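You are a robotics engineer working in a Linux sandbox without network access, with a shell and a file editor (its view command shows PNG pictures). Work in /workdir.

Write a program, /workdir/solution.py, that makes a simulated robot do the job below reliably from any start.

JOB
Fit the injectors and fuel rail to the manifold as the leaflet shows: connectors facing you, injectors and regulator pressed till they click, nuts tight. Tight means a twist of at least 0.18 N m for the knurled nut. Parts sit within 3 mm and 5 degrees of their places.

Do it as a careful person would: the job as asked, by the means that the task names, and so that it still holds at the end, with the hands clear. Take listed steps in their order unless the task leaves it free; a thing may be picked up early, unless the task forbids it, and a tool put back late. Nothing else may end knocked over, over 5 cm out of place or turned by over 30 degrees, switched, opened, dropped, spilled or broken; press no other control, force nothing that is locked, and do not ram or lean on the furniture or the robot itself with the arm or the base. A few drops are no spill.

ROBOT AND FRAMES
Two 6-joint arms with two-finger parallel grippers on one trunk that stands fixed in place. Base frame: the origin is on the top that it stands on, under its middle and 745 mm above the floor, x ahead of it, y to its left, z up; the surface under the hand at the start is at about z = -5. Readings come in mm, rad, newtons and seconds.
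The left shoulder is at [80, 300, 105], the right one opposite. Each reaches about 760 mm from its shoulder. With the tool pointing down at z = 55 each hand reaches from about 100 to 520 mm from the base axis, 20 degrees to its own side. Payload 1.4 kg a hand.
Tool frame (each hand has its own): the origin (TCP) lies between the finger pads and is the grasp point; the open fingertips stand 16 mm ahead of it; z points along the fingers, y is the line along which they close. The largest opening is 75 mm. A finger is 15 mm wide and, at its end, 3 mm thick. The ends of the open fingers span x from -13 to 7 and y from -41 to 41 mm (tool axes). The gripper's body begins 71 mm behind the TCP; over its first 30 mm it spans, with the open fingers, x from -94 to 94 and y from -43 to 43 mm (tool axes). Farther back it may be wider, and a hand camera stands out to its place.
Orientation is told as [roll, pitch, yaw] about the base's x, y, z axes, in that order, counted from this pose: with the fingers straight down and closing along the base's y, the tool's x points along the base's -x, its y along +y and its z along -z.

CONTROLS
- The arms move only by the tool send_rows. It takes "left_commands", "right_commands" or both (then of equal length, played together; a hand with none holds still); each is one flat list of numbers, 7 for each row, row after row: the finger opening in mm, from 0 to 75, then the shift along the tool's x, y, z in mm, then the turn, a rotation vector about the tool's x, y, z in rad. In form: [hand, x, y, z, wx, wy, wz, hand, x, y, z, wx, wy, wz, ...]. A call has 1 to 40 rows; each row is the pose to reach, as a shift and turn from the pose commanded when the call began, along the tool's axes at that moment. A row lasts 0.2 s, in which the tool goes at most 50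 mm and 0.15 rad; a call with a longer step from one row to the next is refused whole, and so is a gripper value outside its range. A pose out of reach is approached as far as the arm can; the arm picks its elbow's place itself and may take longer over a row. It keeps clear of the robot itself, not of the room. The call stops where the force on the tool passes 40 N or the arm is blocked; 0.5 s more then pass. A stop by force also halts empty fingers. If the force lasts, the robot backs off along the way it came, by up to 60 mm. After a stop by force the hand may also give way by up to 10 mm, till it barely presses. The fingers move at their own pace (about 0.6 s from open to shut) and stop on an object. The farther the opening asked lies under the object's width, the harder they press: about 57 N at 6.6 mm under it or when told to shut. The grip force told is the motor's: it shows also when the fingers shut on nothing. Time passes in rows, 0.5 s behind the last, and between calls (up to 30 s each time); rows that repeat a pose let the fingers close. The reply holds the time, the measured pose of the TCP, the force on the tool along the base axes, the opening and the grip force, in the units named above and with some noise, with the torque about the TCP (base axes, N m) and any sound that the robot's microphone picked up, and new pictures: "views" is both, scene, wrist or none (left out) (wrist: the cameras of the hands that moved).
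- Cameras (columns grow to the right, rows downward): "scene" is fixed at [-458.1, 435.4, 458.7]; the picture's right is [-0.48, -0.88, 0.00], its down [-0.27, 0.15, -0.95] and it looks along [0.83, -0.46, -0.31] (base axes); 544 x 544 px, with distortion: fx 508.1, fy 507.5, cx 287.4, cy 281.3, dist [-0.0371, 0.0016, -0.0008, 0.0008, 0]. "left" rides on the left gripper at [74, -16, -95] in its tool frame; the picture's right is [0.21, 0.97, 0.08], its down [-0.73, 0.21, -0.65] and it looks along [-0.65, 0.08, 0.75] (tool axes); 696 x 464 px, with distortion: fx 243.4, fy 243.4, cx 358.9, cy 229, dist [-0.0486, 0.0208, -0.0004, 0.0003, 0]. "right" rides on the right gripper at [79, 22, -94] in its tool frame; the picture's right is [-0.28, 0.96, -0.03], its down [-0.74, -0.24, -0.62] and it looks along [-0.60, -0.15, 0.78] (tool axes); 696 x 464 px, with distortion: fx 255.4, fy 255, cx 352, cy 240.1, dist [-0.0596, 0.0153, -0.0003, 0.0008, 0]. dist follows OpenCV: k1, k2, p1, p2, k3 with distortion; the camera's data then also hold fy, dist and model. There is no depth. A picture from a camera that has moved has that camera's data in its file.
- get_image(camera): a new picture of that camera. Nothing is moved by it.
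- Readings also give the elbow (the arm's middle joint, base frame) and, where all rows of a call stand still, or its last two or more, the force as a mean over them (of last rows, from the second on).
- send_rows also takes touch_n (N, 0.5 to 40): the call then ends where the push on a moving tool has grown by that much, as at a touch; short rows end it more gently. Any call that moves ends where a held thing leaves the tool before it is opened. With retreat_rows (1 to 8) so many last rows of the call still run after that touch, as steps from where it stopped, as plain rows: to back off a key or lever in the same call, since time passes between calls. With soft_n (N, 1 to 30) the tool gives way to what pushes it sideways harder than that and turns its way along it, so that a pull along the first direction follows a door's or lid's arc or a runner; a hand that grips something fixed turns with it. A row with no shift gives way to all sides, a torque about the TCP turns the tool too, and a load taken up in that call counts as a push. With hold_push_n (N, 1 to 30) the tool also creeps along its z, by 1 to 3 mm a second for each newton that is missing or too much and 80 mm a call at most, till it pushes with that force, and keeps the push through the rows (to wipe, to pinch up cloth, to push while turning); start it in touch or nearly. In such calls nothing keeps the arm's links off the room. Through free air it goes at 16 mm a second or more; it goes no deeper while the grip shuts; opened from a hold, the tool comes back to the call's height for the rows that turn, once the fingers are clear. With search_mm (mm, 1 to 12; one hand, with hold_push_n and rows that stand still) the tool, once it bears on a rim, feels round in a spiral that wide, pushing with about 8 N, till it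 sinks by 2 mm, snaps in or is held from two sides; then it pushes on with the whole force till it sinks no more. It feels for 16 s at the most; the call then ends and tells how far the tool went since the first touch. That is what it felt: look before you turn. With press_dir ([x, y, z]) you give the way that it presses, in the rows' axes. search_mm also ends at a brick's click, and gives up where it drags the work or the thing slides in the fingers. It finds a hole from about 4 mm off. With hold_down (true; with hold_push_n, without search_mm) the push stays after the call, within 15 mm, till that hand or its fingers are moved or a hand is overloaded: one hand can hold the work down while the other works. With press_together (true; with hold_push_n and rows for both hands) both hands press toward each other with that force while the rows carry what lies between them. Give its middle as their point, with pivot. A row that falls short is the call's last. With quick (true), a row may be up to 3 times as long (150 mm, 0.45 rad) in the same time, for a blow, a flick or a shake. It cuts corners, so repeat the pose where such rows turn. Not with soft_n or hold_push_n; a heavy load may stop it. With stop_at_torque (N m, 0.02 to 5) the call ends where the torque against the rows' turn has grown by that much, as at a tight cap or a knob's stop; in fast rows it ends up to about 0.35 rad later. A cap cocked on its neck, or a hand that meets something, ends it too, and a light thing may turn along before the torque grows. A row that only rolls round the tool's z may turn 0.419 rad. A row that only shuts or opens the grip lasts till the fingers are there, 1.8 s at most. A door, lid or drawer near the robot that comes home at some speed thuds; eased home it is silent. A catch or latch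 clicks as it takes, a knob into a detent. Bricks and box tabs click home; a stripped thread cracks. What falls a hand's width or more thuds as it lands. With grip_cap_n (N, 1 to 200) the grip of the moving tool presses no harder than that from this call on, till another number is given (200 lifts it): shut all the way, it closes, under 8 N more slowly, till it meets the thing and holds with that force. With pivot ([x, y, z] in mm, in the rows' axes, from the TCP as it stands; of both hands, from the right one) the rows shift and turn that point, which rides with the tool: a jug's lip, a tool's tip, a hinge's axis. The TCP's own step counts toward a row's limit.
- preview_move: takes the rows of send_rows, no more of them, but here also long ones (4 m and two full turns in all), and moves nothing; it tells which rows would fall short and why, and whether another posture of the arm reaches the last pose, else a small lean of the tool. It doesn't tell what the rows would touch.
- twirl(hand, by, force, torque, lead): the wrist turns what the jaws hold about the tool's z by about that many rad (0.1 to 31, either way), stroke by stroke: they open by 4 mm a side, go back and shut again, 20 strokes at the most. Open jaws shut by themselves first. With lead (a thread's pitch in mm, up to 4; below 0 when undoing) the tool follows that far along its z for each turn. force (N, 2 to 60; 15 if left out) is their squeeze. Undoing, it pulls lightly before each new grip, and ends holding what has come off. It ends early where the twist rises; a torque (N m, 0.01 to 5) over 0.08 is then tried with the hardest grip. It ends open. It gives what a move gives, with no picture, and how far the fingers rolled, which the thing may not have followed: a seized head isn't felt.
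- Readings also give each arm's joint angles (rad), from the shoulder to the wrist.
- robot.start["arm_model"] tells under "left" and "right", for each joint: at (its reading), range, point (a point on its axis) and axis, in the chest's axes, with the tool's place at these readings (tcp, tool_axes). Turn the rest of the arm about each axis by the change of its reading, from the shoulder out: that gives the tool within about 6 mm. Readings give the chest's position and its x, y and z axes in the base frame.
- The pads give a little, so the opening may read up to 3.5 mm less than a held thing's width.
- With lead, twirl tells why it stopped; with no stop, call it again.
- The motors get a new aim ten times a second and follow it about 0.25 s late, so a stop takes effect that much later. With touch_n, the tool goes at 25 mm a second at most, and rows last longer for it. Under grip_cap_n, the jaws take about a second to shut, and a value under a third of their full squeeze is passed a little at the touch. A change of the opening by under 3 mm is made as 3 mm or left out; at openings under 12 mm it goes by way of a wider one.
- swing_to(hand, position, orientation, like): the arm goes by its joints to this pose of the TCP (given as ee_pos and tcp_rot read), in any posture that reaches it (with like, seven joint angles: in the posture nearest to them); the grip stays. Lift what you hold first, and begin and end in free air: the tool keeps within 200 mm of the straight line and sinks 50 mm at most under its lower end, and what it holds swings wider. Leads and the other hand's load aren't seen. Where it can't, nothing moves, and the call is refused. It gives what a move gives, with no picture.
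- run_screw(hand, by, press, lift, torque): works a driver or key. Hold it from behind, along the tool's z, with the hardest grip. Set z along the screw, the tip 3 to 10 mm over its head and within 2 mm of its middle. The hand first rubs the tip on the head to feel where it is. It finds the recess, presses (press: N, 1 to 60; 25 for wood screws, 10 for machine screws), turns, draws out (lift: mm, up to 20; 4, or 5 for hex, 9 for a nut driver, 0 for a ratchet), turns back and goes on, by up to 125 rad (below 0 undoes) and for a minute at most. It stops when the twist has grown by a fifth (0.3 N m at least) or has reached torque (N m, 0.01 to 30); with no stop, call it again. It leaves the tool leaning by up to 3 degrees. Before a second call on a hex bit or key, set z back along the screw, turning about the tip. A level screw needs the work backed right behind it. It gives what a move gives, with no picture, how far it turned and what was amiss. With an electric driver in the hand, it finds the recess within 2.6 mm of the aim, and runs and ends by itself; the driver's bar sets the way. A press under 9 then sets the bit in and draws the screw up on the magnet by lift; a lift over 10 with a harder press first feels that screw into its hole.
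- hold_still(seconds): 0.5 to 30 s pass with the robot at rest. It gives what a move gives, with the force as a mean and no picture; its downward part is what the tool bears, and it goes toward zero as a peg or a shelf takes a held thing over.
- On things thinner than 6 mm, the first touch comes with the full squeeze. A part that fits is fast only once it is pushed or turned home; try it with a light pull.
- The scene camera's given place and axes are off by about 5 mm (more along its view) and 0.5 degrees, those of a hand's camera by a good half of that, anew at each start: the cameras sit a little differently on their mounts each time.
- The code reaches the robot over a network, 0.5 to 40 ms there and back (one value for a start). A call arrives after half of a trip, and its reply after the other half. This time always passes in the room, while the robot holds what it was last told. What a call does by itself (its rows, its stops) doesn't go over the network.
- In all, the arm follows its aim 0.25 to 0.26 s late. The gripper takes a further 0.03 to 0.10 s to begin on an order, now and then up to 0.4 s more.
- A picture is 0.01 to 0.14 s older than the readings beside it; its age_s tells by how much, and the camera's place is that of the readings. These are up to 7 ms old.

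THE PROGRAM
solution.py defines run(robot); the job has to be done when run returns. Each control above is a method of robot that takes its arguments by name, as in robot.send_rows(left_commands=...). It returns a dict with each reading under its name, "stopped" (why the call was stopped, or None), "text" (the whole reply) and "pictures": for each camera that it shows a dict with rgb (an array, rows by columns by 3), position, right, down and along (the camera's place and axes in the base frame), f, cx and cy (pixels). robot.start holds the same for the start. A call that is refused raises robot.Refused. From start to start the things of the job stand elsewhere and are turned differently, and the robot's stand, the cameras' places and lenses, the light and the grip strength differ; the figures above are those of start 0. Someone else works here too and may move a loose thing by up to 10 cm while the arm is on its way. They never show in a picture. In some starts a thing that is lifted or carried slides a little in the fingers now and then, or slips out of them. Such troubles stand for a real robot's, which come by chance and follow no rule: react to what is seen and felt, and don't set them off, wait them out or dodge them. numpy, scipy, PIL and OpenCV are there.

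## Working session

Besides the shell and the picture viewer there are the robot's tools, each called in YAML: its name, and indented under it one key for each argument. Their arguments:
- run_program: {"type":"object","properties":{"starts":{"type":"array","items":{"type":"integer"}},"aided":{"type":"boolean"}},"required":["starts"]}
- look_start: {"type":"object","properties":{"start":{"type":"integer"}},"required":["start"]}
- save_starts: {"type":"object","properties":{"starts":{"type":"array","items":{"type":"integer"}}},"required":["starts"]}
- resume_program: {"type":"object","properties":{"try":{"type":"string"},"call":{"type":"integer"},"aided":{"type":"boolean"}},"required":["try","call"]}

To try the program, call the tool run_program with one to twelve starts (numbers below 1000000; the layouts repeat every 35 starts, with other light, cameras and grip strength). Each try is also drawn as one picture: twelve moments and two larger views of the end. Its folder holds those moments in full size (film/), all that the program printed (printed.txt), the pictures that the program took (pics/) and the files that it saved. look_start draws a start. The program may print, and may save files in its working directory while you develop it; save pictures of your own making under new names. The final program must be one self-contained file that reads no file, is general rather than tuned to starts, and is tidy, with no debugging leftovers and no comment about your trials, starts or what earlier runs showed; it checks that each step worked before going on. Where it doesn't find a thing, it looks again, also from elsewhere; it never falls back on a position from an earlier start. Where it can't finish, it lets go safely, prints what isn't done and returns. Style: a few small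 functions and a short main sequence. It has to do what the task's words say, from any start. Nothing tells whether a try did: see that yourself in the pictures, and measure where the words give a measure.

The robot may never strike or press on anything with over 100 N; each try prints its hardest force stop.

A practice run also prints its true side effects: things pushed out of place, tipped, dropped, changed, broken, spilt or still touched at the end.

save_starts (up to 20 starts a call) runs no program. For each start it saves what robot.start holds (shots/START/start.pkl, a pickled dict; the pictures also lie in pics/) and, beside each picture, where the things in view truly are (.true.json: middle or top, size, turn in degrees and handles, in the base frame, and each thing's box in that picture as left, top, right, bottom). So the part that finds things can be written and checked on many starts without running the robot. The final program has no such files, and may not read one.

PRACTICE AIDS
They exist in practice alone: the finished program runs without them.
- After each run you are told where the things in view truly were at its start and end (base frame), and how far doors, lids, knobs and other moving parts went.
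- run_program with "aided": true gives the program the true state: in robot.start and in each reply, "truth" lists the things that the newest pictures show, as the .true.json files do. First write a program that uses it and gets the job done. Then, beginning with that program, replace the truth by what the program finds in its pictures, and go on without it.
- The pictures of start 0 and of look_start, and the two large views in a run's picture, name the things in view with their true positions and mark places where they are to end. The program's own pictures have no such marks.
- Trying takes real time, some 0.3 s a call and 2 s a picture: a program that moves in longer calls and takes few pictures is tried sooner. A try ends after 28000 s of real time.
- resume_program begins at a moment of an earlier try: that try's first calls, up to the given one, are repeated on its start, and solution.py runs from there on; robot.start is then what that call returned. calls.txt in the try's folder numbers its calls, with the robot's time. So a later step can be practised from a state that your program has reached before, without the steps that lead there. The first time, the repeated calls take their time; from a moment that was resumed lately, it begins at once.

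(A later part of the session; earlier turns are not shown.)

run_program:
  starts: [127,128,129,131,140,141,142,156,160,172]
  aided: false

```text
start 127: the program ran to its end; ended at 2760 s after 1927 calls; force stops 0; side effects: none; picture: runs/054_start127/film.png
truly, at the start (base frame, mm): injector seal middle [393.0, 392.0, -3.0], turned -175.0 degrees; injector seal middle [519.0, 134.0, -3.0], turned -43.0 degrees; injector seal middle [44.0, -115.0, -3.0], turned -66.0 degrees; fuel rail middle [201.0, -75.0, 16.0], turned -95.0 degrees; rail spacer middle [289.0, -414.0, 26.0], turned -128.0 degrees; orange injector middle [465.0, -6.0, 5.0], turned -28.0 degrees; orange injector middle [301.0, -28.0, 44.0], turned 91.0 degrees; orange injector middle [225.0, 228.0, 2.0], turned 85.0 degrees; orange injector middle [247.0, 76.0, 2.0], turned -8.0 degrees; knurled nut middle [96.0, -422.0, 0.0], turned -158.0 degrees; pressure regulator middle [124.0, -65.0, 12.0], turned -174.0 degrees; injector stand middle [421.0, 205.0, 6.0], turned -90.0 degrees; leaflet middle [585.0, -130.0, 127.0], turned -102.0 degrees; regulator stand middle [169.0, -370.0, 2.0], turned -135.0 degrees; leaflet middle [621.0, 610.0, 127.0], turned 169.0 degrees
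truly, at the end (base frame, mm): injector seal middle [289.0, -203.0, 40.0], turned 72.0 degrees; injector seal middle [305.0, -127.0, 40.0], turned 2.0 degrees; injector seal middle [339.0, 25.0, 40.0], turned -77.0 degrees; injector seal middle [322.0, -52.0, 40.0], turned 178.0 degrees; fuel rail middle [327.0, -95.0, 124.0], turned -103.0 degrees; rail spacer middle [356.0, -20.0, 73.0], turned 148.0 degrees; rail spacer middle [323.0, -171.0, 73.0], turned -139.0 degrees; orange injector middle [315.0, -50.0, 70.0], turned -103.0 degrees; orange injector middle [298.0, -125.0, 70.0], turned -103.0 degrees; orange injector middle [281.0, -201.0, 70.0], turned -101.0 degrees; orange injector middle [332.0, 26.0, 70.0], turned -102.0 degrees; knurled nut middle [323.0, -171.0, 119.0], turned 49.0 degrees; knurled nut middle [356.0, -19.0, 119.0], turned -36.0 degrees; pressure regulator middle [279.0, -240.0, 166.0], turned -120.0 degrees; regulator stand middle [169.0, -370.0, 2.0], turned -135.0 degrees; injector stand middle [421.0, 205.0, 6.0], turned -90.0 degrees
Taking up the seal anew, as the seal is gone.
All parts are fitted.

start 128: the program ran to its end; ended at 2520 s after 1689 calls; force stops 0; side effects: none; picture: runs/054_start128/film.png
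truly, at the start (base frame, mm): injector seal middle [201.0, 376.0, 3.0], turned 81.0 degrees; injector seal middle [333.0, 60.0, 3.0], turned 61.0 degrees; injector seal middle [301.0, 332.0, 3.0], turned 172.0 degrees; injector seal middle [136.0, -141.0, 3.0], turned 28.0 degrees; fuel rail middle [222.0, 75.0, 22.0], turned -97.0 degrees; rail spacer middle [330.0, -11.0, 32.0], turned 141.0 degrees; rail spacer middle [388.0, -182.0, 32.0], turned 112.0 degrees; orange injector middle [602.0, 270.0, 8.0], turned 80.0 degrees; orange injector middle [595.0, 416.0, 8.0], turned -174.0 degrees; orange injector middle [348.0, 333.0, 8.0], turned -138.0 degrees; orange injector middle [344.0, 240.0, 8.0], turned -105.0 degrees; knurled nut middle [497.0, 244.0, 6.0], turned -139.0 degrees; knurled nut middle [126.0, 224.0, 6.0], turned -72.0 degrees; pressure regulator middle [377.0, -313.0, 18.0], turned 52.0 degrees; injector stand middle [436.0, 323.0, 12.0], turned -94.0 degrees; regulator stand middle [266.0, -282.0, 8.0], turned 55.0 degrees
truly, at the end (base frame, mm): injector seal middle [389.0, -82.0, 46.0], turned -75.0 degrees; injector seal middle [404.0, 152.0, 46.0], turned 131.0 degrees; injector seal middle [399.0, 73.0, 46.0], turned 52.0 degrees; injector seal middle [394.0, -4.0, 46.0], turned 70.0 degrees; fuel rail middle [410.0, 30.0, 131.0], turned -94.0 degrees; rail spacer middle [428.0, 111.0, 79.0], turned -118.0 degrees; rail spacer middle [418.0, -45.0, 79.0], turned 87.0 degrees; orange injector middle [387.0, -4.0, 76.0], turned -94.0 degrees; orange injector middle [382.0, -82.0, 76.0], turned -93.0 degrees; orange injector middle [392.0, 74.0, 76.0], turned -94.0 degrees; orange injector middle [396.0, 152.0, 76.0], turned -94.0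 degrees; knurled nut middle [428.0, 111.0, 126.0], turned -41.0 degrees; knurled nut middle [418.0, -45.0, 126.0], turned -108.0 degrees; pressure regulator middle [385.0, -122.0, 173.0], turned 169.0 degrees; regulator stand middle [266.0, -282.0, 8.0], turned 55.0 degrees; injector stand middle [436.0, 323.0, 12.0], turned -94.0 degrees
All parts are fitted.

start 129: the program ran to its end; ended at 2648 s after 1751 calls; force stops 0; side effects: none; picture: runs/054_start129/film.png
truly, at the start (base frame, mm): injector seal middle [234.0, 200.0, -4.0], turned -177.0 degrees; injector seal middle [551.0, -320.0, -4.0], turned -44.0 degrees; injector seal middle [556.0, 237.0, -4.0], turned 36.0 degrees; injector seal middle [454.0, -309.0, -4.0], turned 30.0 degrees; fuel rail middle [272.0, 3.0, 14.0], turned -111.0 degrees; rail spacer middle [430.0, -224.0, 24.0], turned 81.0 degrees; rail spacer middle [422.0, -162.0, 24.0], turned -4.0 degrees; orange injector middle [458.0, 256.0, 1.0], turned 137.0 degrees; orange injector middle [173.0, 247.0, 1.0], turned 159.0 degrees; orange injector middle [521.0, 400.0, 1.0], turned 135.0 degrees; orange injector middle [124.0, 105.0, 1.0], turned 145.0 degrees; knurled nut middle [131.0, 47.0, -1.0], turned -114.0 degrees; knurled nut middle [202.0, 66.0, -1.0], turned -35.0 degrees; pressure regulator middle [184.0, -211.0, 10.0], turned 150.0 degrees; injector stand middle [413.0, 361.0, 5.0], turned -89.0 degrees; regulator stand middle [272.0, -282.0, 1.0], turned -117.0 degrees
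truly, at the end (base frame, mm): injector seal middle [388.0, 132.0, 37.0], turned -109.0 degrees; injector seal middle [380.0, -91.0, 37.0], turned 138.0 degrees; injector seal middle [385.0, 58.0, 37.0], turned 151.0 degrees; injector seal middle [383.0, -16.0, 37.0], turned -34.0 degrees; fuel rail middle [397.0, 17.0, 118.0], turned -92.0 degrees; rail spacer middle [407.0, -55.0, 69.0], turned -176.0 degrees; rail spacer middle [412.0, 94.0, 69.0], turned 19.0 degrees; orange injector middle [380.0, 133.0, 66.0], turned -92.0 degrees; orange injector middle [378.0, 58.0, 66.0], turned -92.0 degrees; orange injector middle [373.0, -91.0, 66.0], turned -90.0 degrees; orange injector middle [376.0, -16.0, 66.0], turned -92.0 degrees; knurled nut middle [407.0, -54.0, 113.0], turned 125.0 degrees; knurled nut middle [412.0, 95.0, 113.0], turned -2.0 degrees; pressure regulator middle [378.0, -128.0, 158.0], turned 158.0 degrees; regulator stand middle [272.0, -282.0, 1.0], turned -117.0 degrees; injector stand middle [413.0, 361.0, 5.0], turned -89.0 degrees
Taking up the seal anew, as the right arm stopped: stopped in row 34 (right hand): the held thing left the tool; the commanded pose is now the measured one.
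Taking up the injector anew, as the right arm stopped: stopped in row 6 (right hand): the held thing left the tool; the commanded pose is now the measured one.
All parts are fitted.

start 131: the simulator could not run this start; take another

start 140: the program ran to its end; ended at 2751 s after 1853 calls; force stops 0; side effects: none; picture: runs/054_start140/film.png
truly, at the start (base frame, mm): injector seal middle [333.0, 358.0, 0.0], turned 176.0 degrees; injector seal middle [126.0, 192.0, 0.0], turned 102.0 degrees; injector seal middle [185.0, 193.0, 0.0], turned 114.0 degrees; injector seal middle [415.0, -319.0, 0.0], turned -49.0 degrees; fuel rail middle [306.0, -70.0, 20.0], turned -78.0 degrees; rail spacer middle [252.0, -164.0, 30.0], turned 75.0 degrees; rail spacer middle [637.0, -324.0, 30.0], turned -104.0 degrees; orange injector middle [373.0, 116.0, 10.0], turned 101.0 degrees; orange injector middle [305.0, 146.0, 5.0], turned -57.0 degrees; orange injector middle [207.0, 115.0, 5.0], turned 143.0 degrees; orange injector middle [465.0, 182.0, 5.0], turned -74.0 degrees; knurled nut middle [514.0, 337.0, 3.0], turned 77.0 degrees; knurled nut middle [470.0, -247.0, 3.0], turned -52.0 degrees; pressure regulator middle [530.0, -444.0, 15.0], turned 3.0 degrees; injector stand middle [377.0, 227.0, 10.0], turned -79.0 degrees; regulator stand middle [364.0, -390.0, 6.0], turned -20.0 degrees
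truly, at the end (base frame, mm): injector seal middle [434.0, -180.0, 44.0], turned 83.0 degrees; injector seal middle [419.0, -102.0, 44.0], turned -39.0 degrees; injector seal middle [388.0, 55.0, 44.0], turned -150.0 degrees; injector seal middle [404.0, -24.0, 44.0], turned -116.0 degrees; fuel rail middle [425.0, -64.0, 131.0], turned -79.0 degrees; rail spacer middle [424.0, 21.0, 78.0], turned 71.0 degrees; rail spacer middle [453.0, -135.0, 78.0], turned -109.0 degrees; orange injector middle [381.0, 53.0, 75.0], turned -80.0 degrees; orange injector middle [396.0, -25.0, 75.0], turned -80.0 degrees; orange injector middle [411.0, -104.0, 75.0], turned -78.0 degrees; orange injector middle [426.0, -182.0, 75.0], turned -78.0 degrees; knurled nut middle [453.0, -136.0, 126.0], turned 62.0 degrees; pressure regulator middle [440.0, -220.0, 174.0], turned -175.0 degrees; regulator stand middle [364.0, -390.0, 6.0], turned -20.0 degrees; injector stand middle [377.0, 227.0, 10.0], turned -79.0 degrees
Taking up the seal anew, as the right arm stopped: stopped in row 5 (right hand): the held thing left the tool; the commanded pose is now the measured one.
All parts are fitted.

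start 141: the program ran to its end; ended at 2258 s after 1540 calls; force stops 0; side effects: none; picture: runs/054_start141/film.png
truly, at the start (base frame, mm): injector seal middle [407.0, 311.0, 1.0], turned -155.0 degrees; injector seal middle [186.0, 238.0, 1.0], turned 130.0 degrees; injector seal middle [111.0, -56.0, 1.0], turned -12.0 degrees; injector seal middle [251.0, 224.0, 1.0], turned 132.0 degrees; fuel rail middle [248.0, -72.0, 20.0], turned -80.0 degrees; rail spacer middle [517.0, -23.0, 30.0], turned 126.0 degrees; orange injector middle [144.0, 318.0, 5.0], turned 10.0 degrees; orange injector middle [107.0, 166.0, 5.0], turned 137.0 degrees; orange injector middle [223.0, 158.0, 5.0], turned 106.0 degrees; orange injector middle [311.0, -59.0, 9.0], turned 177.0 degrees; knurled nut middle [180.0, -106.0, 3.0], turned -116.0 degrees; knurled nut middle [462.0, -227.0, 3.0], turned 24.0 degrees; pressure regulator middle [304.0, -335.0, 16.0], turned 32.0 degrees; injector stand middle [372.0, 261.0, 10.0], turned -43.0 degrees; regulator stand middle [384.0, -275.0, 6.0], turned -67.0 degrees; leaflet middle [632.0, 56.0, 127.0], turned -81.0 degrees
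truly, at the end (base frame, mm): injector seal middle [390.0, -148.0, 45.0], turned 177.0 degrees; fuel rail middle [381.0, -33.0, 131.0], turned -79.0 degrees; rail spacer middle [409.0, -103.0, 78.0], turned 4.0 degrees; rail spacer middle [379.0, 52.0, 78.0], turned 159.0 degrees; orange injector middle [383.0, -149.0, 75.0], turned -78.0 degrees; orange injector middle [368.0, -72.0, 75.0], turned -79.0 degrees; orange injector middle [352.0, 6.0, 75.0], turned -78.0 degrees; orange injector middle [336.0, 83.0, 75.0], turned -78.0 degrees; knurled nut middle [378.0, 52.0, 125.0], turned -82.0 degrees; knurled nut middle [410.0, -103.0, 125.0], turned -94.0 degrees; pressure regulator middle [397.0, -187.0, 173.0], turned -175.0 degrees; regulator stand middle [384.0, -275.0, 6.0], turned -67.0 degrees; injector stand middle [372.0, 261.0, 10.0], turned -43.0 degrees
All parts are fitted.

start 142: the program ran to its end; ended at 2570 s after 1550 calls; force stops 0; side effects: none; picture: runs/054_start142/film.png
truly, at the start (base frame, mm): injector seal middle [456.0, -427.0, 3.0], turned -168.0 degrees; injector seal middle [281.0, 96.0, 3.0], turned 157.0 degrees; injector seal middle [326.0, -190.0, 3.0], turned -46.0 degrees; injector seal middle [260.0, 132.0, 3.0], turned -85.0 degrees; fuel rail middle [190.0, -264.0, 22.0], turned 94.0 degrees; rail spacer middle [297.0, -261.0, 32.0], turned 141.0 degrees; rail spacer middle [450.0, -489.0, 32.0], turned 147.0 degrees; orange injector middle [382.0, -10.0, 14.0], turned 98.0 degrees; orange injector middle [181.0, -7.0, 7.0], turned 63.0 degrees; orange injector middle [444.0, 99.0, 7.0], turned 171.0 degrees; orange injector middle [465.0, 1.0, 18.0], turned -71.0 degrees; knurled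 nut middle [437.0, 244.0, 5.0], turned 33.0 degrees; knurled nut middle [196.0, 209.0, 5.0], turned -49.0 degrees; pressure regulator middle [192.0, -506.0, 17.0], turned -53.0 degrees; injector stand middle [369.0, 148.0, 12.0], turned -84.0 degrees; leaflet middle [456.0, 559.0, 127.0], turned -174.0 degrees
truly, at the end (base frame, mm): injector seal middle [392.0, -226.0, 46.0], turned -72.0 degrees; injector seal middle [384.0, -148.0, 46.0], turned -32.0 degrees; injector seal middle [375.0, -69.0, 46.0], turned 17.0 degrees; injector seal middle [401.0, -304.0, 46.0], turned -1.0 degrees; fuel rail middle [402.0, -189.0, 132.0], turned -84.0 degrees; rail spacer middle [406.0, -105.0, 79.0], turned 161.0 degrees; rail spacer middle [423.0, -262.0, 79.0], turned -100.0 degrees; orange injector middle [394.0, -305.0, 76.0], turned -84.0 degrees; orange injector middle [385.0, -227.0, 76.0], turned -84.0 degrees; orange injector middle [376.0, -149.0, 76.0], turned -83.0 degrees; orange injector middle [367.0, -70.0, 76.0], turned -84.0 degrees; knurled nut middle [406.0, -105.0, 127.0], turned 87.0 degrees; knurled nut middle [424.0, -262.0, 127.0], turned 158.0 degrees; pressure regulator middle [405.0, -344.0, 174.0], turned -122.0 degrees; regulator stand middle [338.0, -490.0, 8.0], turned -58.0 degrees; injector stand middle [369.0, 148.0, 12.0], turned -84.0 degrees
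Taking up the injector anew, as no hand can take the injector.
Taking up the injector anew, as the injector was pushed along.
Taking up the nut anew, as the nut is gone.
All parts are fitted.

start 156: the program ran to its end; ended at 2964 s after 1917 calls; force stops 0; side effects: none; picture: runs/054_start156/film.png
truly, at the start (base frame, mm): injector seal middle [501.0, 57.0, 3.0], turned 136.0 degrees; injector seal middle [471.0, 23.0, 3.0], turned -128.0 degrees; injector seal middle [304.0, 222.0, 3.0], turned 97.0 degrees; injector seal middle [269.0, 121.0, 3.0], turned 171.0 degrees; fuel rail middle [326.0, -158.0, 23.0], turned -78.0 degrees; rail spacer middle [533.0, -488.0, 33.0], turned -97.0 degrees; rail spacer middle [584.0, -510.0, 33.0], turned -67.0 degrees; orange injector middle [459.0, 51.0, 8.0], turned -128.0 degrees; orange injector middle [115.0, 46.0, 8.0], turned -151.0 degrees; orange injector middle [149.0, -80.0, 8.0], turned -142.0 degrees; orange injector middle [205.0, -207.0, 8.0], turned -102.0 degrees; knurled nut middle [373.0, -432.0, 6.0], turned 113.0 degrees; knurled nut middle [486.0, -548.0, 6.0], turned 128.0 degrees; pressure regulator middle [519.0, -403.0, 19.0], turned -5.0 degrees; injector stand middle [470.0, 127.0, 20.0], turned -9.0 degrees; leaflet middle [444.0, 579.0, 130.0], turned -163.0 degrees
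truly, at the end (base frame, mm): injector seal middle [410.0, -146.0, 48.0], turned 92.0 degrees; injector seal middle [394.0, -65.0, 48.0], turned -172.0 degrees; injector seal middle [441.0, -306.0, 49.0], turned 179.0 degrees; injector seal middle [426.0, -225.0, 48.0], turned 96.0 degrees; fuel rail middle [432.0, -187.0, 137.0], turned -79.0 degrees; rail spacer middle [429.0, -100.0, 83.0], turned -25.0 degrees; rail spacer middle [461.0, -260.0, 83.0], turned -16.0 degrees; orange injector middle [386.0, -67.0, 80.0], turned -79.0 degrees; orange injector middle [434.0, -307.0, 80.0], turned -79.0 degrees; orange injector middle [418.0, -227.0, 80.0], turned -79.0 degrees; orange injector middle [402.0, -147.0, 80.0], turned -79.0 degrees; knurled nut middle [429.0, -100.0, 132.0], turned 105.0 degrees; knurled nut middle [461.0, -260.0, 132.0], turned 94.0 degrees; pressure regulator middle [448.0, -347.0, 181.0], turned -154.0 degrees; regulator stand middle [464.0, -413.0, 9.0], turned -96.0 degrees; leaflet middle [444.0, 579.0, 130.0], turned -163.0 degrees
Taking up the seal anew, as the seal is gone.
Taking up the injector anew, as the right arm stopped: stopped in row 5 (right hand): the held thing left the tool; the commanded pose is now the measured one.
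Taking up the injector anew, as the right arm stopped: stopped in row 5 (right hand): the held thing left the tool; the commanded pose is now the measured one.
Taking up the injector anew, as the left arm finds no free way.
Taking up the rail anew, as the right arm stopped: stopped in row 5 (right hand): the held thing left the tool; the commanded pose is now the measured one.
All parts are fitted.

start 160: the program ran to its end; ended at 2443 s after 1486 calls; force stops 2, the hardest at 40 N; side effects: none; picture: runs/054_start160/film.png
truly, at the start (base frame, mm): injector seal middle [187.0, 0.0, -2.0], turned -141.0 degrees; injector seal middle [484.0, -408.0, -2.0], turned 56.0 degrees; injector seal middle [133.0, -516.0, -2.0], turned -20.0 degrees; injector seal middle [502.0, 89.0, -2.0], turned -135.0 degrees; fuel rail middle [288.0, -189.0, 18.0], turned 92.0 degrees; rail spacer middle [341.0, -423.0, 27.0], turned 71.0 degrees; rail spacer middle [322.0, -526.0, 27.0], turned 108.0 degrees; orange injector middle [566.0, 145.0, 3.0], turned -5.0 degrees; orange injector middle [207.0, 40.0, 3.0], turned -73.0 degrees; orange injector middle [200.0, 217.0, 3.0], turned -127.0 degrees; orange injector middle [274.0, 137.0, 3.0], turned 113.0 degrees; knurled nut middle [457.0, 239.0, 1.0], turned -169.0 degrees; knurled nut middle [103.0, -163.0, 1.0], turned 133.0 degrees; injector stand middle [401.0, 90.0, 8.0], turned -113.0 degrees; regulator stand middle [253.0, -492.0, 4.0], turned -89.0 degrees; leaflet middle [479.0, 555.0, 136.0], turned -177.0 degrees
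truly, at the end (base frame, mm): injector seal middle [360.0, -67.0, 42.0], turned -140.0 degrees; injector seal middle [368.0, -225.0, 42.0], turned -127.0 degrees; injector seal middle [373.0, -304.0, 42.0], turned -21.0 degrees; injector seal middle [364.0, -146.0, 42.0], turned 139.0 degrees; fuel rail middle [380.0, -188.0, 128.0], turned -87.0 degrees; rail spacer middle [389.0, -105.0, 75.0], turned 123.0 degrees; rail spacer middle [398.0, -263.0, 75.0], turned -143.0 degrees; orange injector middle [365.0, -304.0, 72.0], turned -86.0 degrees; orange injector middle [353.0, -67.0, 72.0], turned -87.0 degrees; orange injector middle [361.0, -225.0, 72.0], turned -86.0 degrees; orange injector middle [357.0, -146.0, 72.0], turned -87.0 degrees; knurled nut middle [398.0, -263.0, 123.0], turned 43.0 degrees; knurled nut middle [389.0, -105.0, 123.0], turned -172.0 degrees; pressure regulator middle [373.0, -345.0, 171.0], turned -154.0 degrees; regulator stand middle [253.0, -492.0, 4.0], turned -89.0 degrees; leaflet middle [479.0, 555.0, 136.0], turned -177.0 degrees
Taking up the seal anew, as the right arm stopped: stopped in row 11 (right hand): the force on the tool passed its limit at 40 N (the readings are from after the stop); the commanded pose is now the measured one.
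Taking up the seal anew, as the right arm stopped: stopped in row 11 (right hand): the force on the tool passed its limit at 40 N (the readings are from after the stop); the commanded pose is now the measured one.
Taking up the injector anew, as the left arm stopped: stopped in row 5 (left hand): the held thing left the tool; the commanded pose is now the measured one.
All parts are fitted.

start 172: the program ran to its end; ended at 2841 s after 1811 calls; force stops 0; side effects: none; picture: runs/054_start172/film.png
truly, at the start (base frame, mm): injector seal middle [148.0, -201.0, 3.0], turned -126.0 degrees; injector seal middle [387.0, 235.0, 3.0], turned -68.0 degrees; injector seal middle [136.0, 133.0, 3.0], turned 43.0 degrees; injector seal middle [553.0, -526.0, 3.0], turned -44.0 degrees; fuel rail middle [269.0, -235.0, 20.0], turned 101.0 degrees; rail spacer middle [425.0, -365.0, 29.0], turned 165.0 degrees; rail spacer middle [332.0, -557.0, 29.0], turned 176.0 degrees; orange injector middle [236.0, 222.0, 7.0], turned -115.0 degrees; orange injector middle [400.0, 45.0, 7.0], turned 125.0 degrees; orange injector middle [169.0, 205.0, 7.0], turned 14.0 degrees; orange injector middle [94.0, 30.0, 7.0], turned 7.0 degrees; knurled nut middle [434.0, -413.0, 5.0], turned 104.0 degrees; knurled nut middle [195.0, 40.0, 5.0], turned 179.0 degrees; pressure regulator middle [185.0, -475.0, 16.0], turned -104.0 degrees; injector stand middle [316.0, 113.0, 11.0], turned -84.0 degrees; leaflet middle [628.0, -128.0, 138.0], turned -75.0 degrees
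truly, at the end (base frame, mm): injector seal middle [331.0, -87.0, 42.0], turned 36.0 degrees; injector seal middle [384.0, -292.0, 42.0], turned 62.0 degrees; injector seal middle [349.0, -155.0, 42.0], turned 5.0 degrees; injector seal middle [367.0, -224.0, 42.0], turned -121.0 degrees; fuel rail middle [370.0, -190.0, 118.0], turned -76.0 degrees; rail spacer middle [364.0, -115.0, 71.0], turned -103.0 degrees; rail spacer middle [398.0, -251.0, 71.0], turned -152.0 degrees; orange injector middle [342.0, -157.0, 69.0], turned -76.0 degrees; orange injector middle [325.0, -89.0, 69.0], turned -76.0 degrees; orange injector middle [360.0, -226.0, 69.0], turned -75.0 degrees; orange injector middle [378.0, -294.0, 69.0], turned -74.0 degrees; knurled nut middle [399.0, -252.0, 114.0], turned -67.0 degrees; knurled nut middle [364.0, -115.0, 114.0], turned 60.0 degrees; pressure regulator middle [392.0, -327.0, 156.0], turned -140.0 degrees; regulator stand middle [303.0, -490.0, 7.0], turned -124.0 degrees; injector stand middle [316.0, 113.0, 11.0], turned -84.0 degrees
Taking up the seal anew, as the right arm stopped: stopped in row 12 (right hand): the held thing left the tool; the commanded pose is now the measured one.
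Taking up the injector anew, as the right arm stopped: stopped (right hand): the held thing left the tool; the commanded pose is now the measured one.
Taking up the injector anew, as no hand can take the injector.
Taking up the injector anew, as the injector was pushed along.
All parts are fitted.
```

run_program:
  starts: [130,166,132,133,134,135,136,138,139,154]
  aided: false

```text
start 130: the program ran to its end; ended at 2413 s after 1601 calls; force stops 0; side effects: none; picture: runs/055_start130/film.png
truly, at the start (base frame, mm): injector seal middle [247.0, 185.0, 4.0], turned 55.0 degrees; injector seal middle [387.0, -338.0, 4.0], turned 63.0 degrees; injector seal middle [111.0, -37.0, 4.0], turned 138.0 degrees; fuel rail middle [256.0, -153.0, 23.0], turned -84.0 degrees; rail spacer middle [424.0, -410.0, 33.0], turned -152.0 degrees; rail spacer middle [528.0, -296.0, 33.0], turned 93.0 degrees; orange injector middle [275.0, 325.0, 9.0], turned -23.0 degrees; orange injector middle [214.0, 62.0, 9.0], turned -90.0 degrees; orange injector middle [264.0, 151.0, 9.0], turned 94.0 degrees; orange injector middle [134.0, 155.0, 9.0], turned 146.0 degrees; knurled nut middle [399.0, -294.0, 7.0], turned 157.0 degrees; knurled nut middle [316.0, 353.0, 7.0], turned 16.0 degrees; pressure regulator middle [238.0, -401.0, 19.0], turned -50.0 degrees; injector stand middle [437.0, 206.0, 13.0], turned -118.0 degrees; regulator stand middle [324.0, -412.0, 9.0], turned -52.0 degrees; leaflet middle [642.0, 11.0, 127.0], turned -79.0 degrees
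truly, at the end (base frame, mm): injector seal middle [373.0, 25.0, 47.0], turned 141.0 degrees; injector seal middle [387.0, -130.0, 47.0], turned -154.0 degrees; injector seal middle [394.0, -208.0, 47.0], turned -32.0 degrees; injector seal middle [380.0, -53.0, 47.0], turned -15.0 degrees; fuel rail middle [397.0, -94.0, 132.0], turned -85.0 degrees; rail spacer middle [417.0, -167.0, 80.0], turned -67.0 degrees; rail spacer middle [403.0, -12.0, 80.0], turned 35.0 degrees; orange injector middle [387.0, -208.0, 77.0], turned -85.0 degrees; orange injector middle [365.0, 24.0, 77.0], turned -87.0 degrees; orange injector middle [373.0, -54.0, 77.0], turned -84.0 degrees; orange injector middle [380.0, -131.0, 77.0], turned -84.0 degrees; knurled nut middle [403.0, -11.0, 127.0], turned -96.0 degrees; knurled nut middle [417.0, -166.0, 127.0], turned -69.0 degrees; pressure regulator middle [397.0, -247.0, 173.0], turned -126.0 degrees; regulator stand middle [324.0, -412.0, 9.0], turned -52.0 degrees; injector stand middle [437.0, 206.0, 13.0], turned -118.0 degrees
Taking up the regulator anew, as the regulator is gone.
All parts are fitted.

start 166: the program ran to its end; ended at 2154 s after 1404 calls; force stops 0; side effects: none; picture: runs/055_start166/film.png
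truly, at the start (base frame, mm): injector seal middle [88.0, -169.0, -4.0], turned -4.0 degrees; injector seal middle [513.0, 214.0, -4.0], turned -166.0 degrees; injector seal middle [420.0, 350.0, -4.0], turned -121.0 degrees; injector seal middle [241.0, 123.0, -4.0], turned 79.0 degrees; fuel rail middle [185.0, 302.0, 14.0], turned 56.0 degrees; rail spacer middle [209.0, -169.0, 22.0], turned 51.0 degrees; rail spacer middle [327.0, 245.0, 22.0], turned -174.0 degrees; orange injector middle [445.0, 477.0, 0.0], turned -18.0 degrees; orange injector middle [428.0, 254.0, 5.0], turned -114.0 degrees; orange injector middle [460.0, 14.0, 5.0], turned -46.0 degrees; orange injector middle [565.0, 190.0, 0.0], turned -159.0 degrees; knurled nut middle [188.0, 85.0, -1.0], turned 81.0 degrees; knurled nut middle [276.0, 252.0, -1.0], turned -128.0 degrees; pressure regulator middle [262.0, -91.0, 10.0], turned 99.0 degrees; injector stand middle [563.0, 384.0, 10.0], turned -100.0 degrees; leaflet middle [581.0, -73.0, 115.0], turned -127.0 degrees
truly, at the end (base frame, mm): injector seal middle [303.0, 11.0, 35.0], turned 106.0 degrees; injector seal middle [425.0, 185.0, 36.0], turned 179.0 degrees; injector seal middle [344.0, 69.0, 36.0], turned -104.0 degrees; injector seal middle [385.0, 128.0, 36.0], turned -19.0 degrees; fuel rail middle [372.0, 88.0, 113.0], turned -125.0 degrees; rail spacer middle [343.0, 26.0, 65.0], turned -151.0 degrees; rail spacer middle [425.0, 142.0, 65.0], turned 180.0 degrees; orange injector middle [297.0, 15.0, 63.0], turned -125.0 degrees; orange injector middle [419.0, 189.0, 63.0], turned -125.0 degrees; orange injector middle [379.0, 131.0, 63.0], turned -125.0 degrees; orange injector middle [338.0, 73.0, 63.0],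 turned -124.0 degrees; knurled nut middle [343.0, 26.0, 108.0], turned 2.0 degrees; knurled nut middle [425.0, 142.0, 108.0], turned 58.0 degrees; pressure regulator middle [281.0, -18.0, 150.0], turned -2.0 degrees; regulator stand middle [125.0, -91.0, 20.0], turned -169.0 degrees; injector stand middle [563.0, 384.0, 10.0], turned -100.0 degrees
All parts are fitted.

start 132: the program ran to its end; ended at 2249 s after 1503 calls; force stops 0; side effects: none; picture: runs/055_start132/film.png
truly, at the start (base frame, mm): injector seal middle [378.0, -334.0, 0.0], turned 130.0 degrees; injector seal middle [307.0, 313.0, 0.0], turned 5.0 degrees; injector seal middle [272.0, 372.0, 0.0], turned -68.0 degrees; injector seal middle [216.0, 7.0, 0.0], turned -146.0 degrees; fuel rail middle [272.0, 22.0, 17.0], turned -88.0 degrees; rail spacer middle [197.0, -206.0, 27.0], turned 52.0 degrees; orange injector middle [548.0, 213.0, 4.0], turned -179.0 degrees; orange injector middle [353.0, 503.0, 4.0], turned 51.0 degrees; orange injector middle [171.0, 208.0, 4.0], turned 153.0 degrees; orange injector middle [454.0, 421.0, 4.0], turned -153.0 degrees; knurled nut middle [279.0, 280.0, 2.0], turned 137.0 degrees; knurled nut middle [176.0, 97.0, 2.0], turned -14.0 degrees; pressure regulator middle [451.0, -279.0, 13.0], turned -22.0 degrees; injector stand middle [436.0, 358.0, 8.0], turned -50.0 degrees; regulator stand middle [303.0, -278.0, 4.0], turned 142.0 degrees; leaflet middle [669.0, 116.0, 119.0], turned -88.0 degrees
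truly, at the end (base frame, mm): injector seal middle [388.0, 13.0, 40.0], turned -131.0 degrees; injector seal middle [381.0, 160.0, 40.0], turned 17.0 degrees; injector seal middle [391.0, -60.0, 40.0], turned 130.0 degrees; injector seal middle [384.0, 86.0, 40.0], turned -102.0 degrees; fuel rail middle [398.0, 47.0, 120.0], turned -87.0 degrees; rail spacer middle [407.0, 124.0, 71.0], turned 37.0 degrees; orange injector middle [373.0, 159.0, 68.0], turned -87.0 degrees; orange injector middle [384.0, -61.0, 68.0], turned -86.0 degrees; orange injector middle [377.0, 86.0, 68.0], turned -88.0 degrees; orange injector middle [381.0, 13.0, 68.0], turned -87.0 degrees; knurled nut middle [407.0, 124.0, 115.0], turned 46.0 degrees; knurled nut middle [415.0, -22.0, 115.0], turned -109.0 degrees; pressure regulator middle [392.0, -96.0, 159.0], turned 48.0 degrees; regulator stand middle [303.0, -278.0, 4.0], turned 142.0 degrees; injector stand middle [436.0, 358.0, 8.0], turned -50.0 degrees
Taking up the seal anew, as the seal is gone.
Taking up the spacer anew, as the fingers missed the spacer.
All parts are fitted.

start 133: the program ran to its end; ended at 2852 s after 1874 calls; force stops 2, the hardest at 40 N; side effects: none; picture: runs/055_start133/film.png
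truly, at the start (base frame, mm): injector seal middle [198.0, -3.0, -3.0], turned -67.0 degrees; injector seal middle [147.0, 31.0, -3.0], turned -6.0 degrees; injector seal middle [673.0, -388.0, -3.0], turned -18.0 degrees; injector seal middle [135.0, 84.0, -3.0], turned 139.0 degrees; fuel rail middle [287.0, -235.0, 16.0], turned -85.0 degrees; rail spacer middle [522.0, -598.0, 25.0], turned 85.0 degrees; rail spacer middle [420.0, -407.0, 25.0], turned -49.0 degrees; orange injector middle [478.0, 64.0, 1.0], turned -114.0 degrees; orange injector middle [281.0, -6.0, 1.0], turned -4.0 degrees; orange injector middle [353.0, -108.0, 10.0], turned -59.0 degrees; orange injector middle [339.0, 43.0, 1.0], turned -166.0 degrees; knurled nut middle [182.0, -246.0, -1.0], turned 62.0 degrees; knurled nut middle [191.0, -443.0, -1.0], turned -78.0 degrees; pressure regulator middle [423.0, -563.0, 11.0], turned 140.0 degrees; regulator stand middle [317.0, -518.0, 2.0], turned -132.0 degrees; injector stand middle [385.0, 90.0, 6.0], turned -69.0 degrees
truly, at the end (base frame, mm): injector seal middle [393.0, -71.0, 39.0], turned 7.0 degrees; injector seal middle [403.0, -148.0, 39.0], turned 120.0 degrees; injector seal middle [412.0, -224.0, 39.0], turned -45.0 degrees; injector seal middle [422.0, -300.0, 39.0], turned 46.0 degrees; fuel rail middle [421.0, -188.0, 123.0], turned -83.0 degrees; rail spacer middle [443.0, -259.0, 72.0], turned -176.0 degrees; rail spacer middle [424.0, -107.0, 72.0], turned -62.0 degrees; orange injector middle [415.0, -302.0, 69.0], turned -82.0 degrees; orange injector middle [405.0, -225.0, 69.0], turned -83.0 degrees; orange injector middle [385.0, -72.0, 69.0], turned -84.0 degrees; orange injector middle [395.0, -149.0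, 69.0], turned -84.0 degrees; knurled nut middle [424.0, -106.0, 118.0], turned -83.0 degrees; knurled nut middle [443.0, -259.0, 118.0], turned -146.0 degrees; pressure regulator middle [425.0, -340.0, 165.0], turned -137.0 degrees; regulator stand middle [317.0, -518.0, 2.0], turned -132.0 degrees; injector stand middle [385.0, 90.0, 6.0], turned -69.0 degrees
Taking up the seal anew, as the right arm stopped: stopped in row 10 (right hand): the force on the tool passed its limit at 40 N (the readings are from after the stop); the commanded pose is now the measured one.
Taking up the seal anew, as the right arm stopped: stopped in row 10 (right hand): the force on the tool passed its limit at 40 N (the readings are from after the stop); the commanded pose is now the measured one.
Taking up the injector anew, as the left arm stopped: stopped in row 5 (left hand): the held thing left the tool; the commanded pose is now the measured one.
Taking up the injector anew, as the right arm stopped: stopped in row 6 (right hand): the held thing left the tool; the commanded pose is now the measured one.
Taking up the injector anew, as the right arm stopped: stopped in row 5 (right hand): the held thing left the tool; the commanded pose is now the measured one.
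Taking up the nut anew, as the nut is gone.
All parts are fitted.

start 134: the program ran to its end; ended at 2927 s after 2013 calls; force stops 0; side effects: none; picture: runs/055_start134/film.png
truly, at the start (base frame, mm): injector seal middle [194.0, -5.0, 3.0], turned -23.0 degrees; injector seal middle [251.0, 164.0, 3.0], turned -30.0 degrees; injector seal middle [166.0, -246.0, 3.0], turned -16.0 degrees; injector seal middle [395.0, -288.0, 3.0], turned 21.0 degrees; fuel rail middle [292.0, -88.0, 22.0], turned -76.0 degrees; rail spacer middle [515.0, -401.0, 32.0], turned -11.0 degrees; rail spacer middle [578.0, -358.0, 32.0], turned 98.0 degrees; orange injector middle [456.0, 135.0, 11.0], turned 117.0 degrees; orange injector middle [337.0, -14.0, 15.0], turned -168.0 degrees; orange injector middle [485.0, 311.0, 8.0], turned -128.0 degrees; orange injector middle [456.0, 198.0, 8.0], turned -20.0 degrees; knurled nut middle [409.0, 281.0, 6.0], turned 61.0 degrees; knurled nut middle [193.0, 132.0, 6.0], turned 98.0 degrees; pressure regulator middle [473.0, -292.0, 18.0], turned -14.0 degrees; regulator stand middle [377.0, -372.0, 8.0], turned -29.0 degrees; injector stand middle [321.0, 202.0, 19.0], turned -79.0 degrees
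truly, at the end (base frame, mm): injector seal middle [394.0, -32.0, 47.0], turned -93.0 degrees; injector seal middle [378.0, 45.0, 47.0], turned -177.0 degrees; injector seal middle [425.0, -185.0, 47.0], turned 106.0 degrees; injector seal middle [409.0, -108.0, 47.0], turned 118.0 degrees; fuel rail middle [415.0, -71.0, 132.0], turned -79.0 degrees; rail spacer middle [443.0, -142.0, 80.0], turned 68.0 degrees; orange injector middle [386.0, -33.0, 77.0], turned -78.0 degrees; orange injector middle [370.0, 44.0, 77.0], turned -79.0 degrees; orange injector middle [418.0, -187.0, 77.0], turned -80.0 degrees; orange injector middle [402.0, -110.0, 77.0], turned -78.0 degrees; knurled nut middle [443.0, -142.0, 127.0], turned 165.0 degrees; knurled nut middle [412.0, 12.0, 127.0], turned 110.0 degrees; pressure regulator middle [432.0, -225.0, 174.0], turned 100.0 degrees; regulator stand middle [377.0, -372.0, 8.0], turned -29.0 degrees; injector stand middle [321.0, 202.0, 19.0], turned -79.0 degrees
Taking up the seal anew, as the right arm stopped: stopped in row 9 (right hand): the held thing left the tool; the commanded pose is now the measured one.
All parts are fitted.

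start 135: the program ran to its end; ended at 2542 s after 1707 calls; force stops 0; side effects: none; picture: runs/055_start135/film.png
truly, at the start (base frame, mm): injector seal middle [440.0, 366.0, 4.0], turned -154.0 degrees; injector seal middle [264.0, 393.0, 4.0], turned -177.0 degrees; injector seal middle [336.0, 489.0, 4.0], turned 38.0 degrees; fuel rail middle [239.0, 48.0, 24.0], turned -83.0 degrees; rail spacer middle [173.0, -260.0, 34.0], turned 3.0 degrees; rail spacer middle [73.0, -77.0, 34.0], turned -154.0 degrees; orange injector middle [182.0, 340.0, 9.0], turned 150.0 degrees; orange injector middle [314.0, 32.0, 18.0], turned -99.0 degrees; orange injector middle [99.0, 111.0, 9.0], turned 162.0 degrees; orange injector middle [530.0, 346.0, 9.0], turned 34.0 degrees; knurled nut middle [172.0, -73.0, 7.0], turned -151.0 degrees; knurled nut middle [430.0, -170.0, 7.0], turned 41.0 degrees; pressure regulator middle [358.0, -183.0, 19.0], turned -75.0 degrees; injector stand middle [324.0, 336.0, 14.0], turned -105.0 degrees; regulator stand middle [304.0, -222.0, 10.0], turned -110.0 degrees; leaflet middle [611.0, 57.0, 135.0], turned -76.0 degrees
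truly, at the end (base frame, mm): injector seal middle [362.0, 25.0, 49.0], turned -68.0 degrees; injector seal middle [372.0, -55.0, 49.0], turned 107.0 degrees; injector seal middle [341.0, 187.0, 49.0], turned -44.0 degrees; fuel rail middle [371.0, 65.0, 137.0], turned -83.0 degrees; rail spacer middle [395.0, -12.0, 83.0], turned 131.0 degrees; rail spacer middle [373.0, 149.0, 83.0], turned -25.0 degrees; orange injector middle [354.0, 24.0, 80.0], turned -82.0 degrees; orange injector middle [334.0, 185.0, 80.0], turned -82.0 degrees; orange injector middle [344.0, 105.0, 80.0], turned -83.0 degrees; orange injector middle [364.0, -56.0, 81.0], turned -82.0 degrees; knurled nut middle [394.0, -11.0, 132.0], turned -50.0 degrees; pressure regulator middle [376.0, -94.0, 180.0], turned 23.0 degrees; injector stand middle [324.0, 336.0, 14.0], turned -105.0 degrees; regulator stand middle [304.0, -222.0, 10.0], turned -110.0 degrees
All parts are fitted.

start 136: the program ran to its end; ended at 3815 s after 2315 calls; force stops 0; side effects: none; picture: runs/055_start136/film.png
truly, at the start (base frame, mm): injector seal middle [300.0, 197.0, 2.0], turned -16.0 degrees; injector seal middle [370.0, -348.0, 2.0], turned 142.0 degrees; injector seal middle [370.0, 265.0, 2.0], turned 14.0 degrees; injector seal middle [276.0, -467.0, 2.0], turned -142.0 degrees; fuel rail middle [295.0, -108.0, 20.0], turned -92.0 degrees; rail spacer middle [243.0, -446.0, 29.0], turned 168.0 degrees; rail spacer middle [453.0, -358.0, 29.0], turned -128.0 degrees; orange injector middle [354.0, 372.0, 6.0], turned 57.0 degrees; orange injector middle [505.0, 366.0, 6.0], turned 90.0 degrees; orange injector middle [183.0, 132.0, 6.0], turned -47.0 degrees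; orange injector middle [158.0, -30.0, 6.0], turned -179.0 degrees; knurled nut middle [491.0, 128.0, 4.0], turned -92.0 degrees; injector stand middle [432.0, 186.0, 16.0], turned -129.0 degrees; regulator stand middle [265.0, -344.0, 7.0], turned -104.0 degrees; leaflet middle [649.0, -34.0, 129.0], turned -103.0 degrees; leaflet middle [624.0, 627.0, 129.0], turned 167.0 degrees
truly, at the end (base frame, mm): injector seal middle [405.0, 12.0, 42.0], turned 134.0 degrees; injector seal middle [395.0, -60.0, 42.0], turned 70.0 degrees; injector seal middle [376.0, -205.0, 42.0], turned 158.0 degrees; injector seal middle [386.0, -132.0, 42.0], turned 78.0 degrees; fuel rail middle [402.0, -101.0, 122.0], turned -98.0 degrees; rail spacer middle [405.0, -172.0, 73.0], turned -103.0 degrees; rail spacer middle [425.0, -27.0, 73.0], turned -87.0 degrees; orange injector middle [369.0, -204.0, 70.0], turned -98.0 degrees; orange injector middle [379.0, -131.0, 70.0], turned -100.0 degrees; orange injector middle [398.0, 13.0, 70.0], turned -96.0 degrees; orange injector middle [388.0, -59.0, 70.0], turned -97.0 degrees; knurled nut middle [425.0, -27.0, 117.0], turned -48.0 degrees; knurled nut middle [406.0, -172.0, 117.0], turned 48.0 degrees; pressure regulator middle [370.0, -241.0, 161.0], turned -161.0 degrees; regulator stand middle [265.0, -344.0, 7.0], turned -104.0 degrees; injector stand middle [432.0, 186.0, 16.0], turned -129.0 degrees
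Taking up the injector anew, as the left arm stopped: stopped in row 5 (left hand): the held thing left the tool; the commanded pose is now the measured one.
Taking up the nut anew, as the right arm stopped: stopped in row 7 (right hand): the held thing left the tool; the commanded pose is now the measured one.
Taking up the nut anew, as the nut can't be brought to its place.
Taking up the nut anew, as the right arm stopped: stopped in row 30 (right hand): the held thing left the tool; the commanded pose is now the measured one.
Taking up the nut anew, as the nut is gone.
All parts are fitted.

start 138: the program ran to its end; ended at 2172 s after 1424 calls; force stops 0; side effects: none; picture: runs/055_start138/film.png
truly, at the start (base frame, mm): injector seal middle [188.0, 166.0, -2.0], turned -154.0 degrees; injector seal middle [323.0, 184.0, -2.0], turned 170.0 degrees; injector seal middle [221.0, 361.0, -2.0], turned -99.0 degrees; injector seal middle [121.0, -149.0, -2.0], turned 114.0 degrees; fuel rail middle [266.0, -6.0, 16.0], turned -79.0 degrees; rail spacer middle [434.0, -271.0, 26.0], turned 77.0 degrees; rail spacer middle [574.0, -236.0, 26.0], turned -130.0 degrees; orange injector middle [427.0, 332.0, 3.0], turned 43.0 degrees; orange injector middle [273.0, 459.0, 3.0], turned 162.0 degrees; orange injector middle [233.0, 246.0, 3.0], turned -41.0 degrees; orange injector middle [131.0, -6.0, 3.0], turned 121.0 degrees; knurled nut middle [117.0, 129.0, 1.0], turned -104.0 degrees; knurled nut middle [388.0, -398.0, 1.0], turned -128.0 degrees; pressure regulator middle [534.0, -185.0, 12.0], turned 36.0 degrees; regulator stand middle [348.0, -296.0, 3.0], turned -86.0 degrees; injector stand middle [328.0, 268.0, 7.0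], turned -58.0 degrees
truly, at the end (base frame, mm): injector seal middle [370.0, 35.0, 39.0], turned 75.0 degrees; injector seal middle [357.0, 108.0, 39.0], turned 21.0 degrees; injector seal middle [396.0, -110.0, 39.0], turned 124.0 degrees; injector seal middle [383.0, -38.0, 39.0], turned -117.0 degrees; fuel rail middle [389.0, -3.0, 119.0], turned -80.0 degrees; rail spacer middle [388.0, 75.0, 70.0], turned 92.0 degrees; rail spacer middle [414.0, -69.0, 70.0], turned -84.0 degrees; orange injector middle [376.0, -39.0, 67.0], turned -80.0 degrees; orange injector middle [389.0, -112.0, 67.0], turned -79.0 degrees; orange injector middle [350.0, 106.0, 67.0], turned -81.0 degrees; orange injector middle [363.0, 33.0, 67.0], turned -80.0 degrees; knurled nut middle [388.0, 75.0, 114.0], turned 62.0 degrees; knurled nut middle [414.0, -69.0, 114.0], turned -56.0 degrees; pressure regulator middle [401.0, -147.0, 159.0], turned -171.0 degrees; injector stand middle [328.0, 268.0, 7.0], turned -58.0 degrees; regulator stand middle [348.0, -296.0, 3.0], turned -86.0 degrees
All parts are fitted.

start 139: the program ran to its end; ended at 2456 s after 1635 calls; force stops 0; side effects: none; picture: runs/055_start139/film.png
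truly, at the start (base frame, mm): injector seal middle [249.0, 342.0, -2.0], turned -87.0 degrees; injector seal middle [97.0, -58.0, -2.0], turned -60.0 degrees; injector seal middle [428.0, 203.0, -2.0], turned 10.0 degrees; injector seal middle [207.0, -73.0, -2.0], turned -156.0 degrees; fuel rail middle [291.0, 27.0, 17.0], turned -92.0 degrees; rail spacer middle [458.0, -361.0, 25.0], turned 121.0 degrees; rail spacer middle [248.0, -374.0, 25.0], turned -142.0 degrees; orange injector middle [292.0, 387.0, 2.0], turned -87.0 degrees; orange injector middle [128.0, 55.0, 2.0], turned 117.0 degrees; orange injector middle [229.0, 246.0, 2.0], turned -172.0 degrees; orange injector middle [179.0, 151.0, 2.0], turned -71.0 degrees; knurled nut middle [551.0, 221.0, 0.0], turned -95.0 degrees; knurled nut middle [165.0, -8.0, 0.0], turned 67.0 degrees; injector stand middle [379.0, 267.0, 6.0], turned -96.0 degrees; regulator stand middle [282.0, -290.0, 2.0], turned -89.0 degrees; leaflet middle [614.0, -23.0, 124.0], turned -91.0 degrees
truly, at the end (base frame, mm): injector seal middle [340.0, -136.0, 38.0], turned 127.0 degrees; injector seal middle [341.0, -63.0, 38.0], turned 37.0 degrees; injector seal middle [344.0, 84.0, 38.0], turned 83.0 degrees; injector seal middle [343.0, 10.0, 38.0], turned 111.0 degrees; fuel rail middle [354.0, -30.0, 117.0], turned -91.0 degrees; rail spacer middle [369.0, 46.0, 69.0], turned -170.0 degrees; rail spacer middle [365.0, -100.0, 69.0], turned -70.0 degrees; orange injector middle [333.0, -136.0, 66.0], turned -90.0 degrees; orange injector middle [334.0, -62.0, 66.0], turned -94.0 degrees; orange injector middle [336.0, 10.0, 66.0], turned -91.0 degrees; orange injector middle [337.0, 83.0, 66.0], turned -91.0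 degrees; knurled nut middle [365.0, -100.0, 113.0], turned -89.0 degrees; knurled nut middle [369.0, 46.0, 113.0], turned 20.0 degrees; pressure regulator middle [337.0, -173.0, 156.0], turned 57.0 degrees; regulator stand middle [282.0, -290.0, 2.0], turned -89.0 degrees; injector stand middle [379.0, 267.0, 6.0], turned -96.0 degrees
Taking up the seal anew, as the left arm stopped: stopped in row 5 (left hand): the held thing left the tool; the commanded pose is now the measured one.
All parts are fitted.

start 154: the program ran to its end; ended at 2702 s after 1881 calls; force stops 0; side effects: none; picture: runs/055_start154/film.png
truly, at the start (base frame, mm): injector seal middle [534.0, 82.0, 3.0], turned -78.0 degrees; injector seal middle [284.0, -310.0, 3.0], turned -37.0 degrees; injector seal middle [210.0, 27.0, 3.0], turned -80.0 degrees; injector seal middle [331.0, -352.0, 3.0], turned -177.0 degrees; fuel rail middle [285.0, -112.0, 21.0], turned -103.0 degrees; rail spacer middle [447.0, -484.0, 30.0], turned 24.0 degrees; orange injector middle [482.0, 90.0, 7.0], turned -79.0 degrees; orange injector middle [484.0, 54.0, 12.0], turned 89.0 degrees; orange injector middle [627.0, 129.0, 7.0], turned -165.0 degrees; orange injector middle [220.0, 114.0, 7.0], turned -62.0 degrees; knurled nut middle [309.0, 274.0, 5.0], turned 102.0 degrees; knurled nut middle [388.0, 380.0, 5.0], turned -40.0 degrees; pressure regulator middle [132.0, -145.0, 17.0], turned -105.0 degrees; injector stand middle [482.0, 230.0, 12.0], turned -59.0 degrees; regulator stand middle [206.0, -361.0, 27.0], turned -114.0 degrees; leaflet middle [620.0, -181.0, 135.0], turned -100.0 degrees
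truly, at the end (base frame, mm): injector seal middle [370.0, -135.0, 44.0], turned 27.0 degrees; injector seal middle [384.0, -63.0, 44.0], turned -162.0 degrees; injector seal middle [356.0, -207.0, 44.0], turned -138.0 degrees; fuel rail middle [388.0, -105.0, 123.0], turned -101.0 degrees; rail spacer middle [387.0, -176.0, 74.0], turned -153.0 degrees; rail spacer middle [416.0, -33.0, 74.0], turned 84.0 degrees; orange injector middle [377.0, -62.0, 72.0], turned -103.0 degrees; orange injector middle [391.0, 10.0, 72.0], turned -101.0 degrees; orange injector middle [349.0, -206.0, 72.0], turned -100.0 degrees; orange injector middle [363.0, -134.0, 72.0], turned -103.0 degrees; knurled nut middle [416.0, -32.0, 118.0], turned -85.0 degrees; knurled nut middle [387.0, -176.0, 118.0], turned -18.0 degrees; pressure regulator middle [347.0, -243.0, 162.0], turned -146.0 degrees; regulator stand middle [206.0, -361.0, 27.0], turned -114.0 degrees; injector stand middle [482.0, 230.0, 12.0], turned -59.0 degrees; leaflet middle [620.0, -181.0, 135.0], turned -100.0 degrees
Taking up the spacer anew, as the right arm stopped: a row fell short.
All parts are fitted.
```

```bash
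cd /workdir && cmp solution.py v/final_054.py && echo same && python3 -m py_compile solution.py && wc -l solution.py && grep -n "open(\|truth\|imwrite\|pickle" solution.py | head
```

```text
same
1992 solution.py
```

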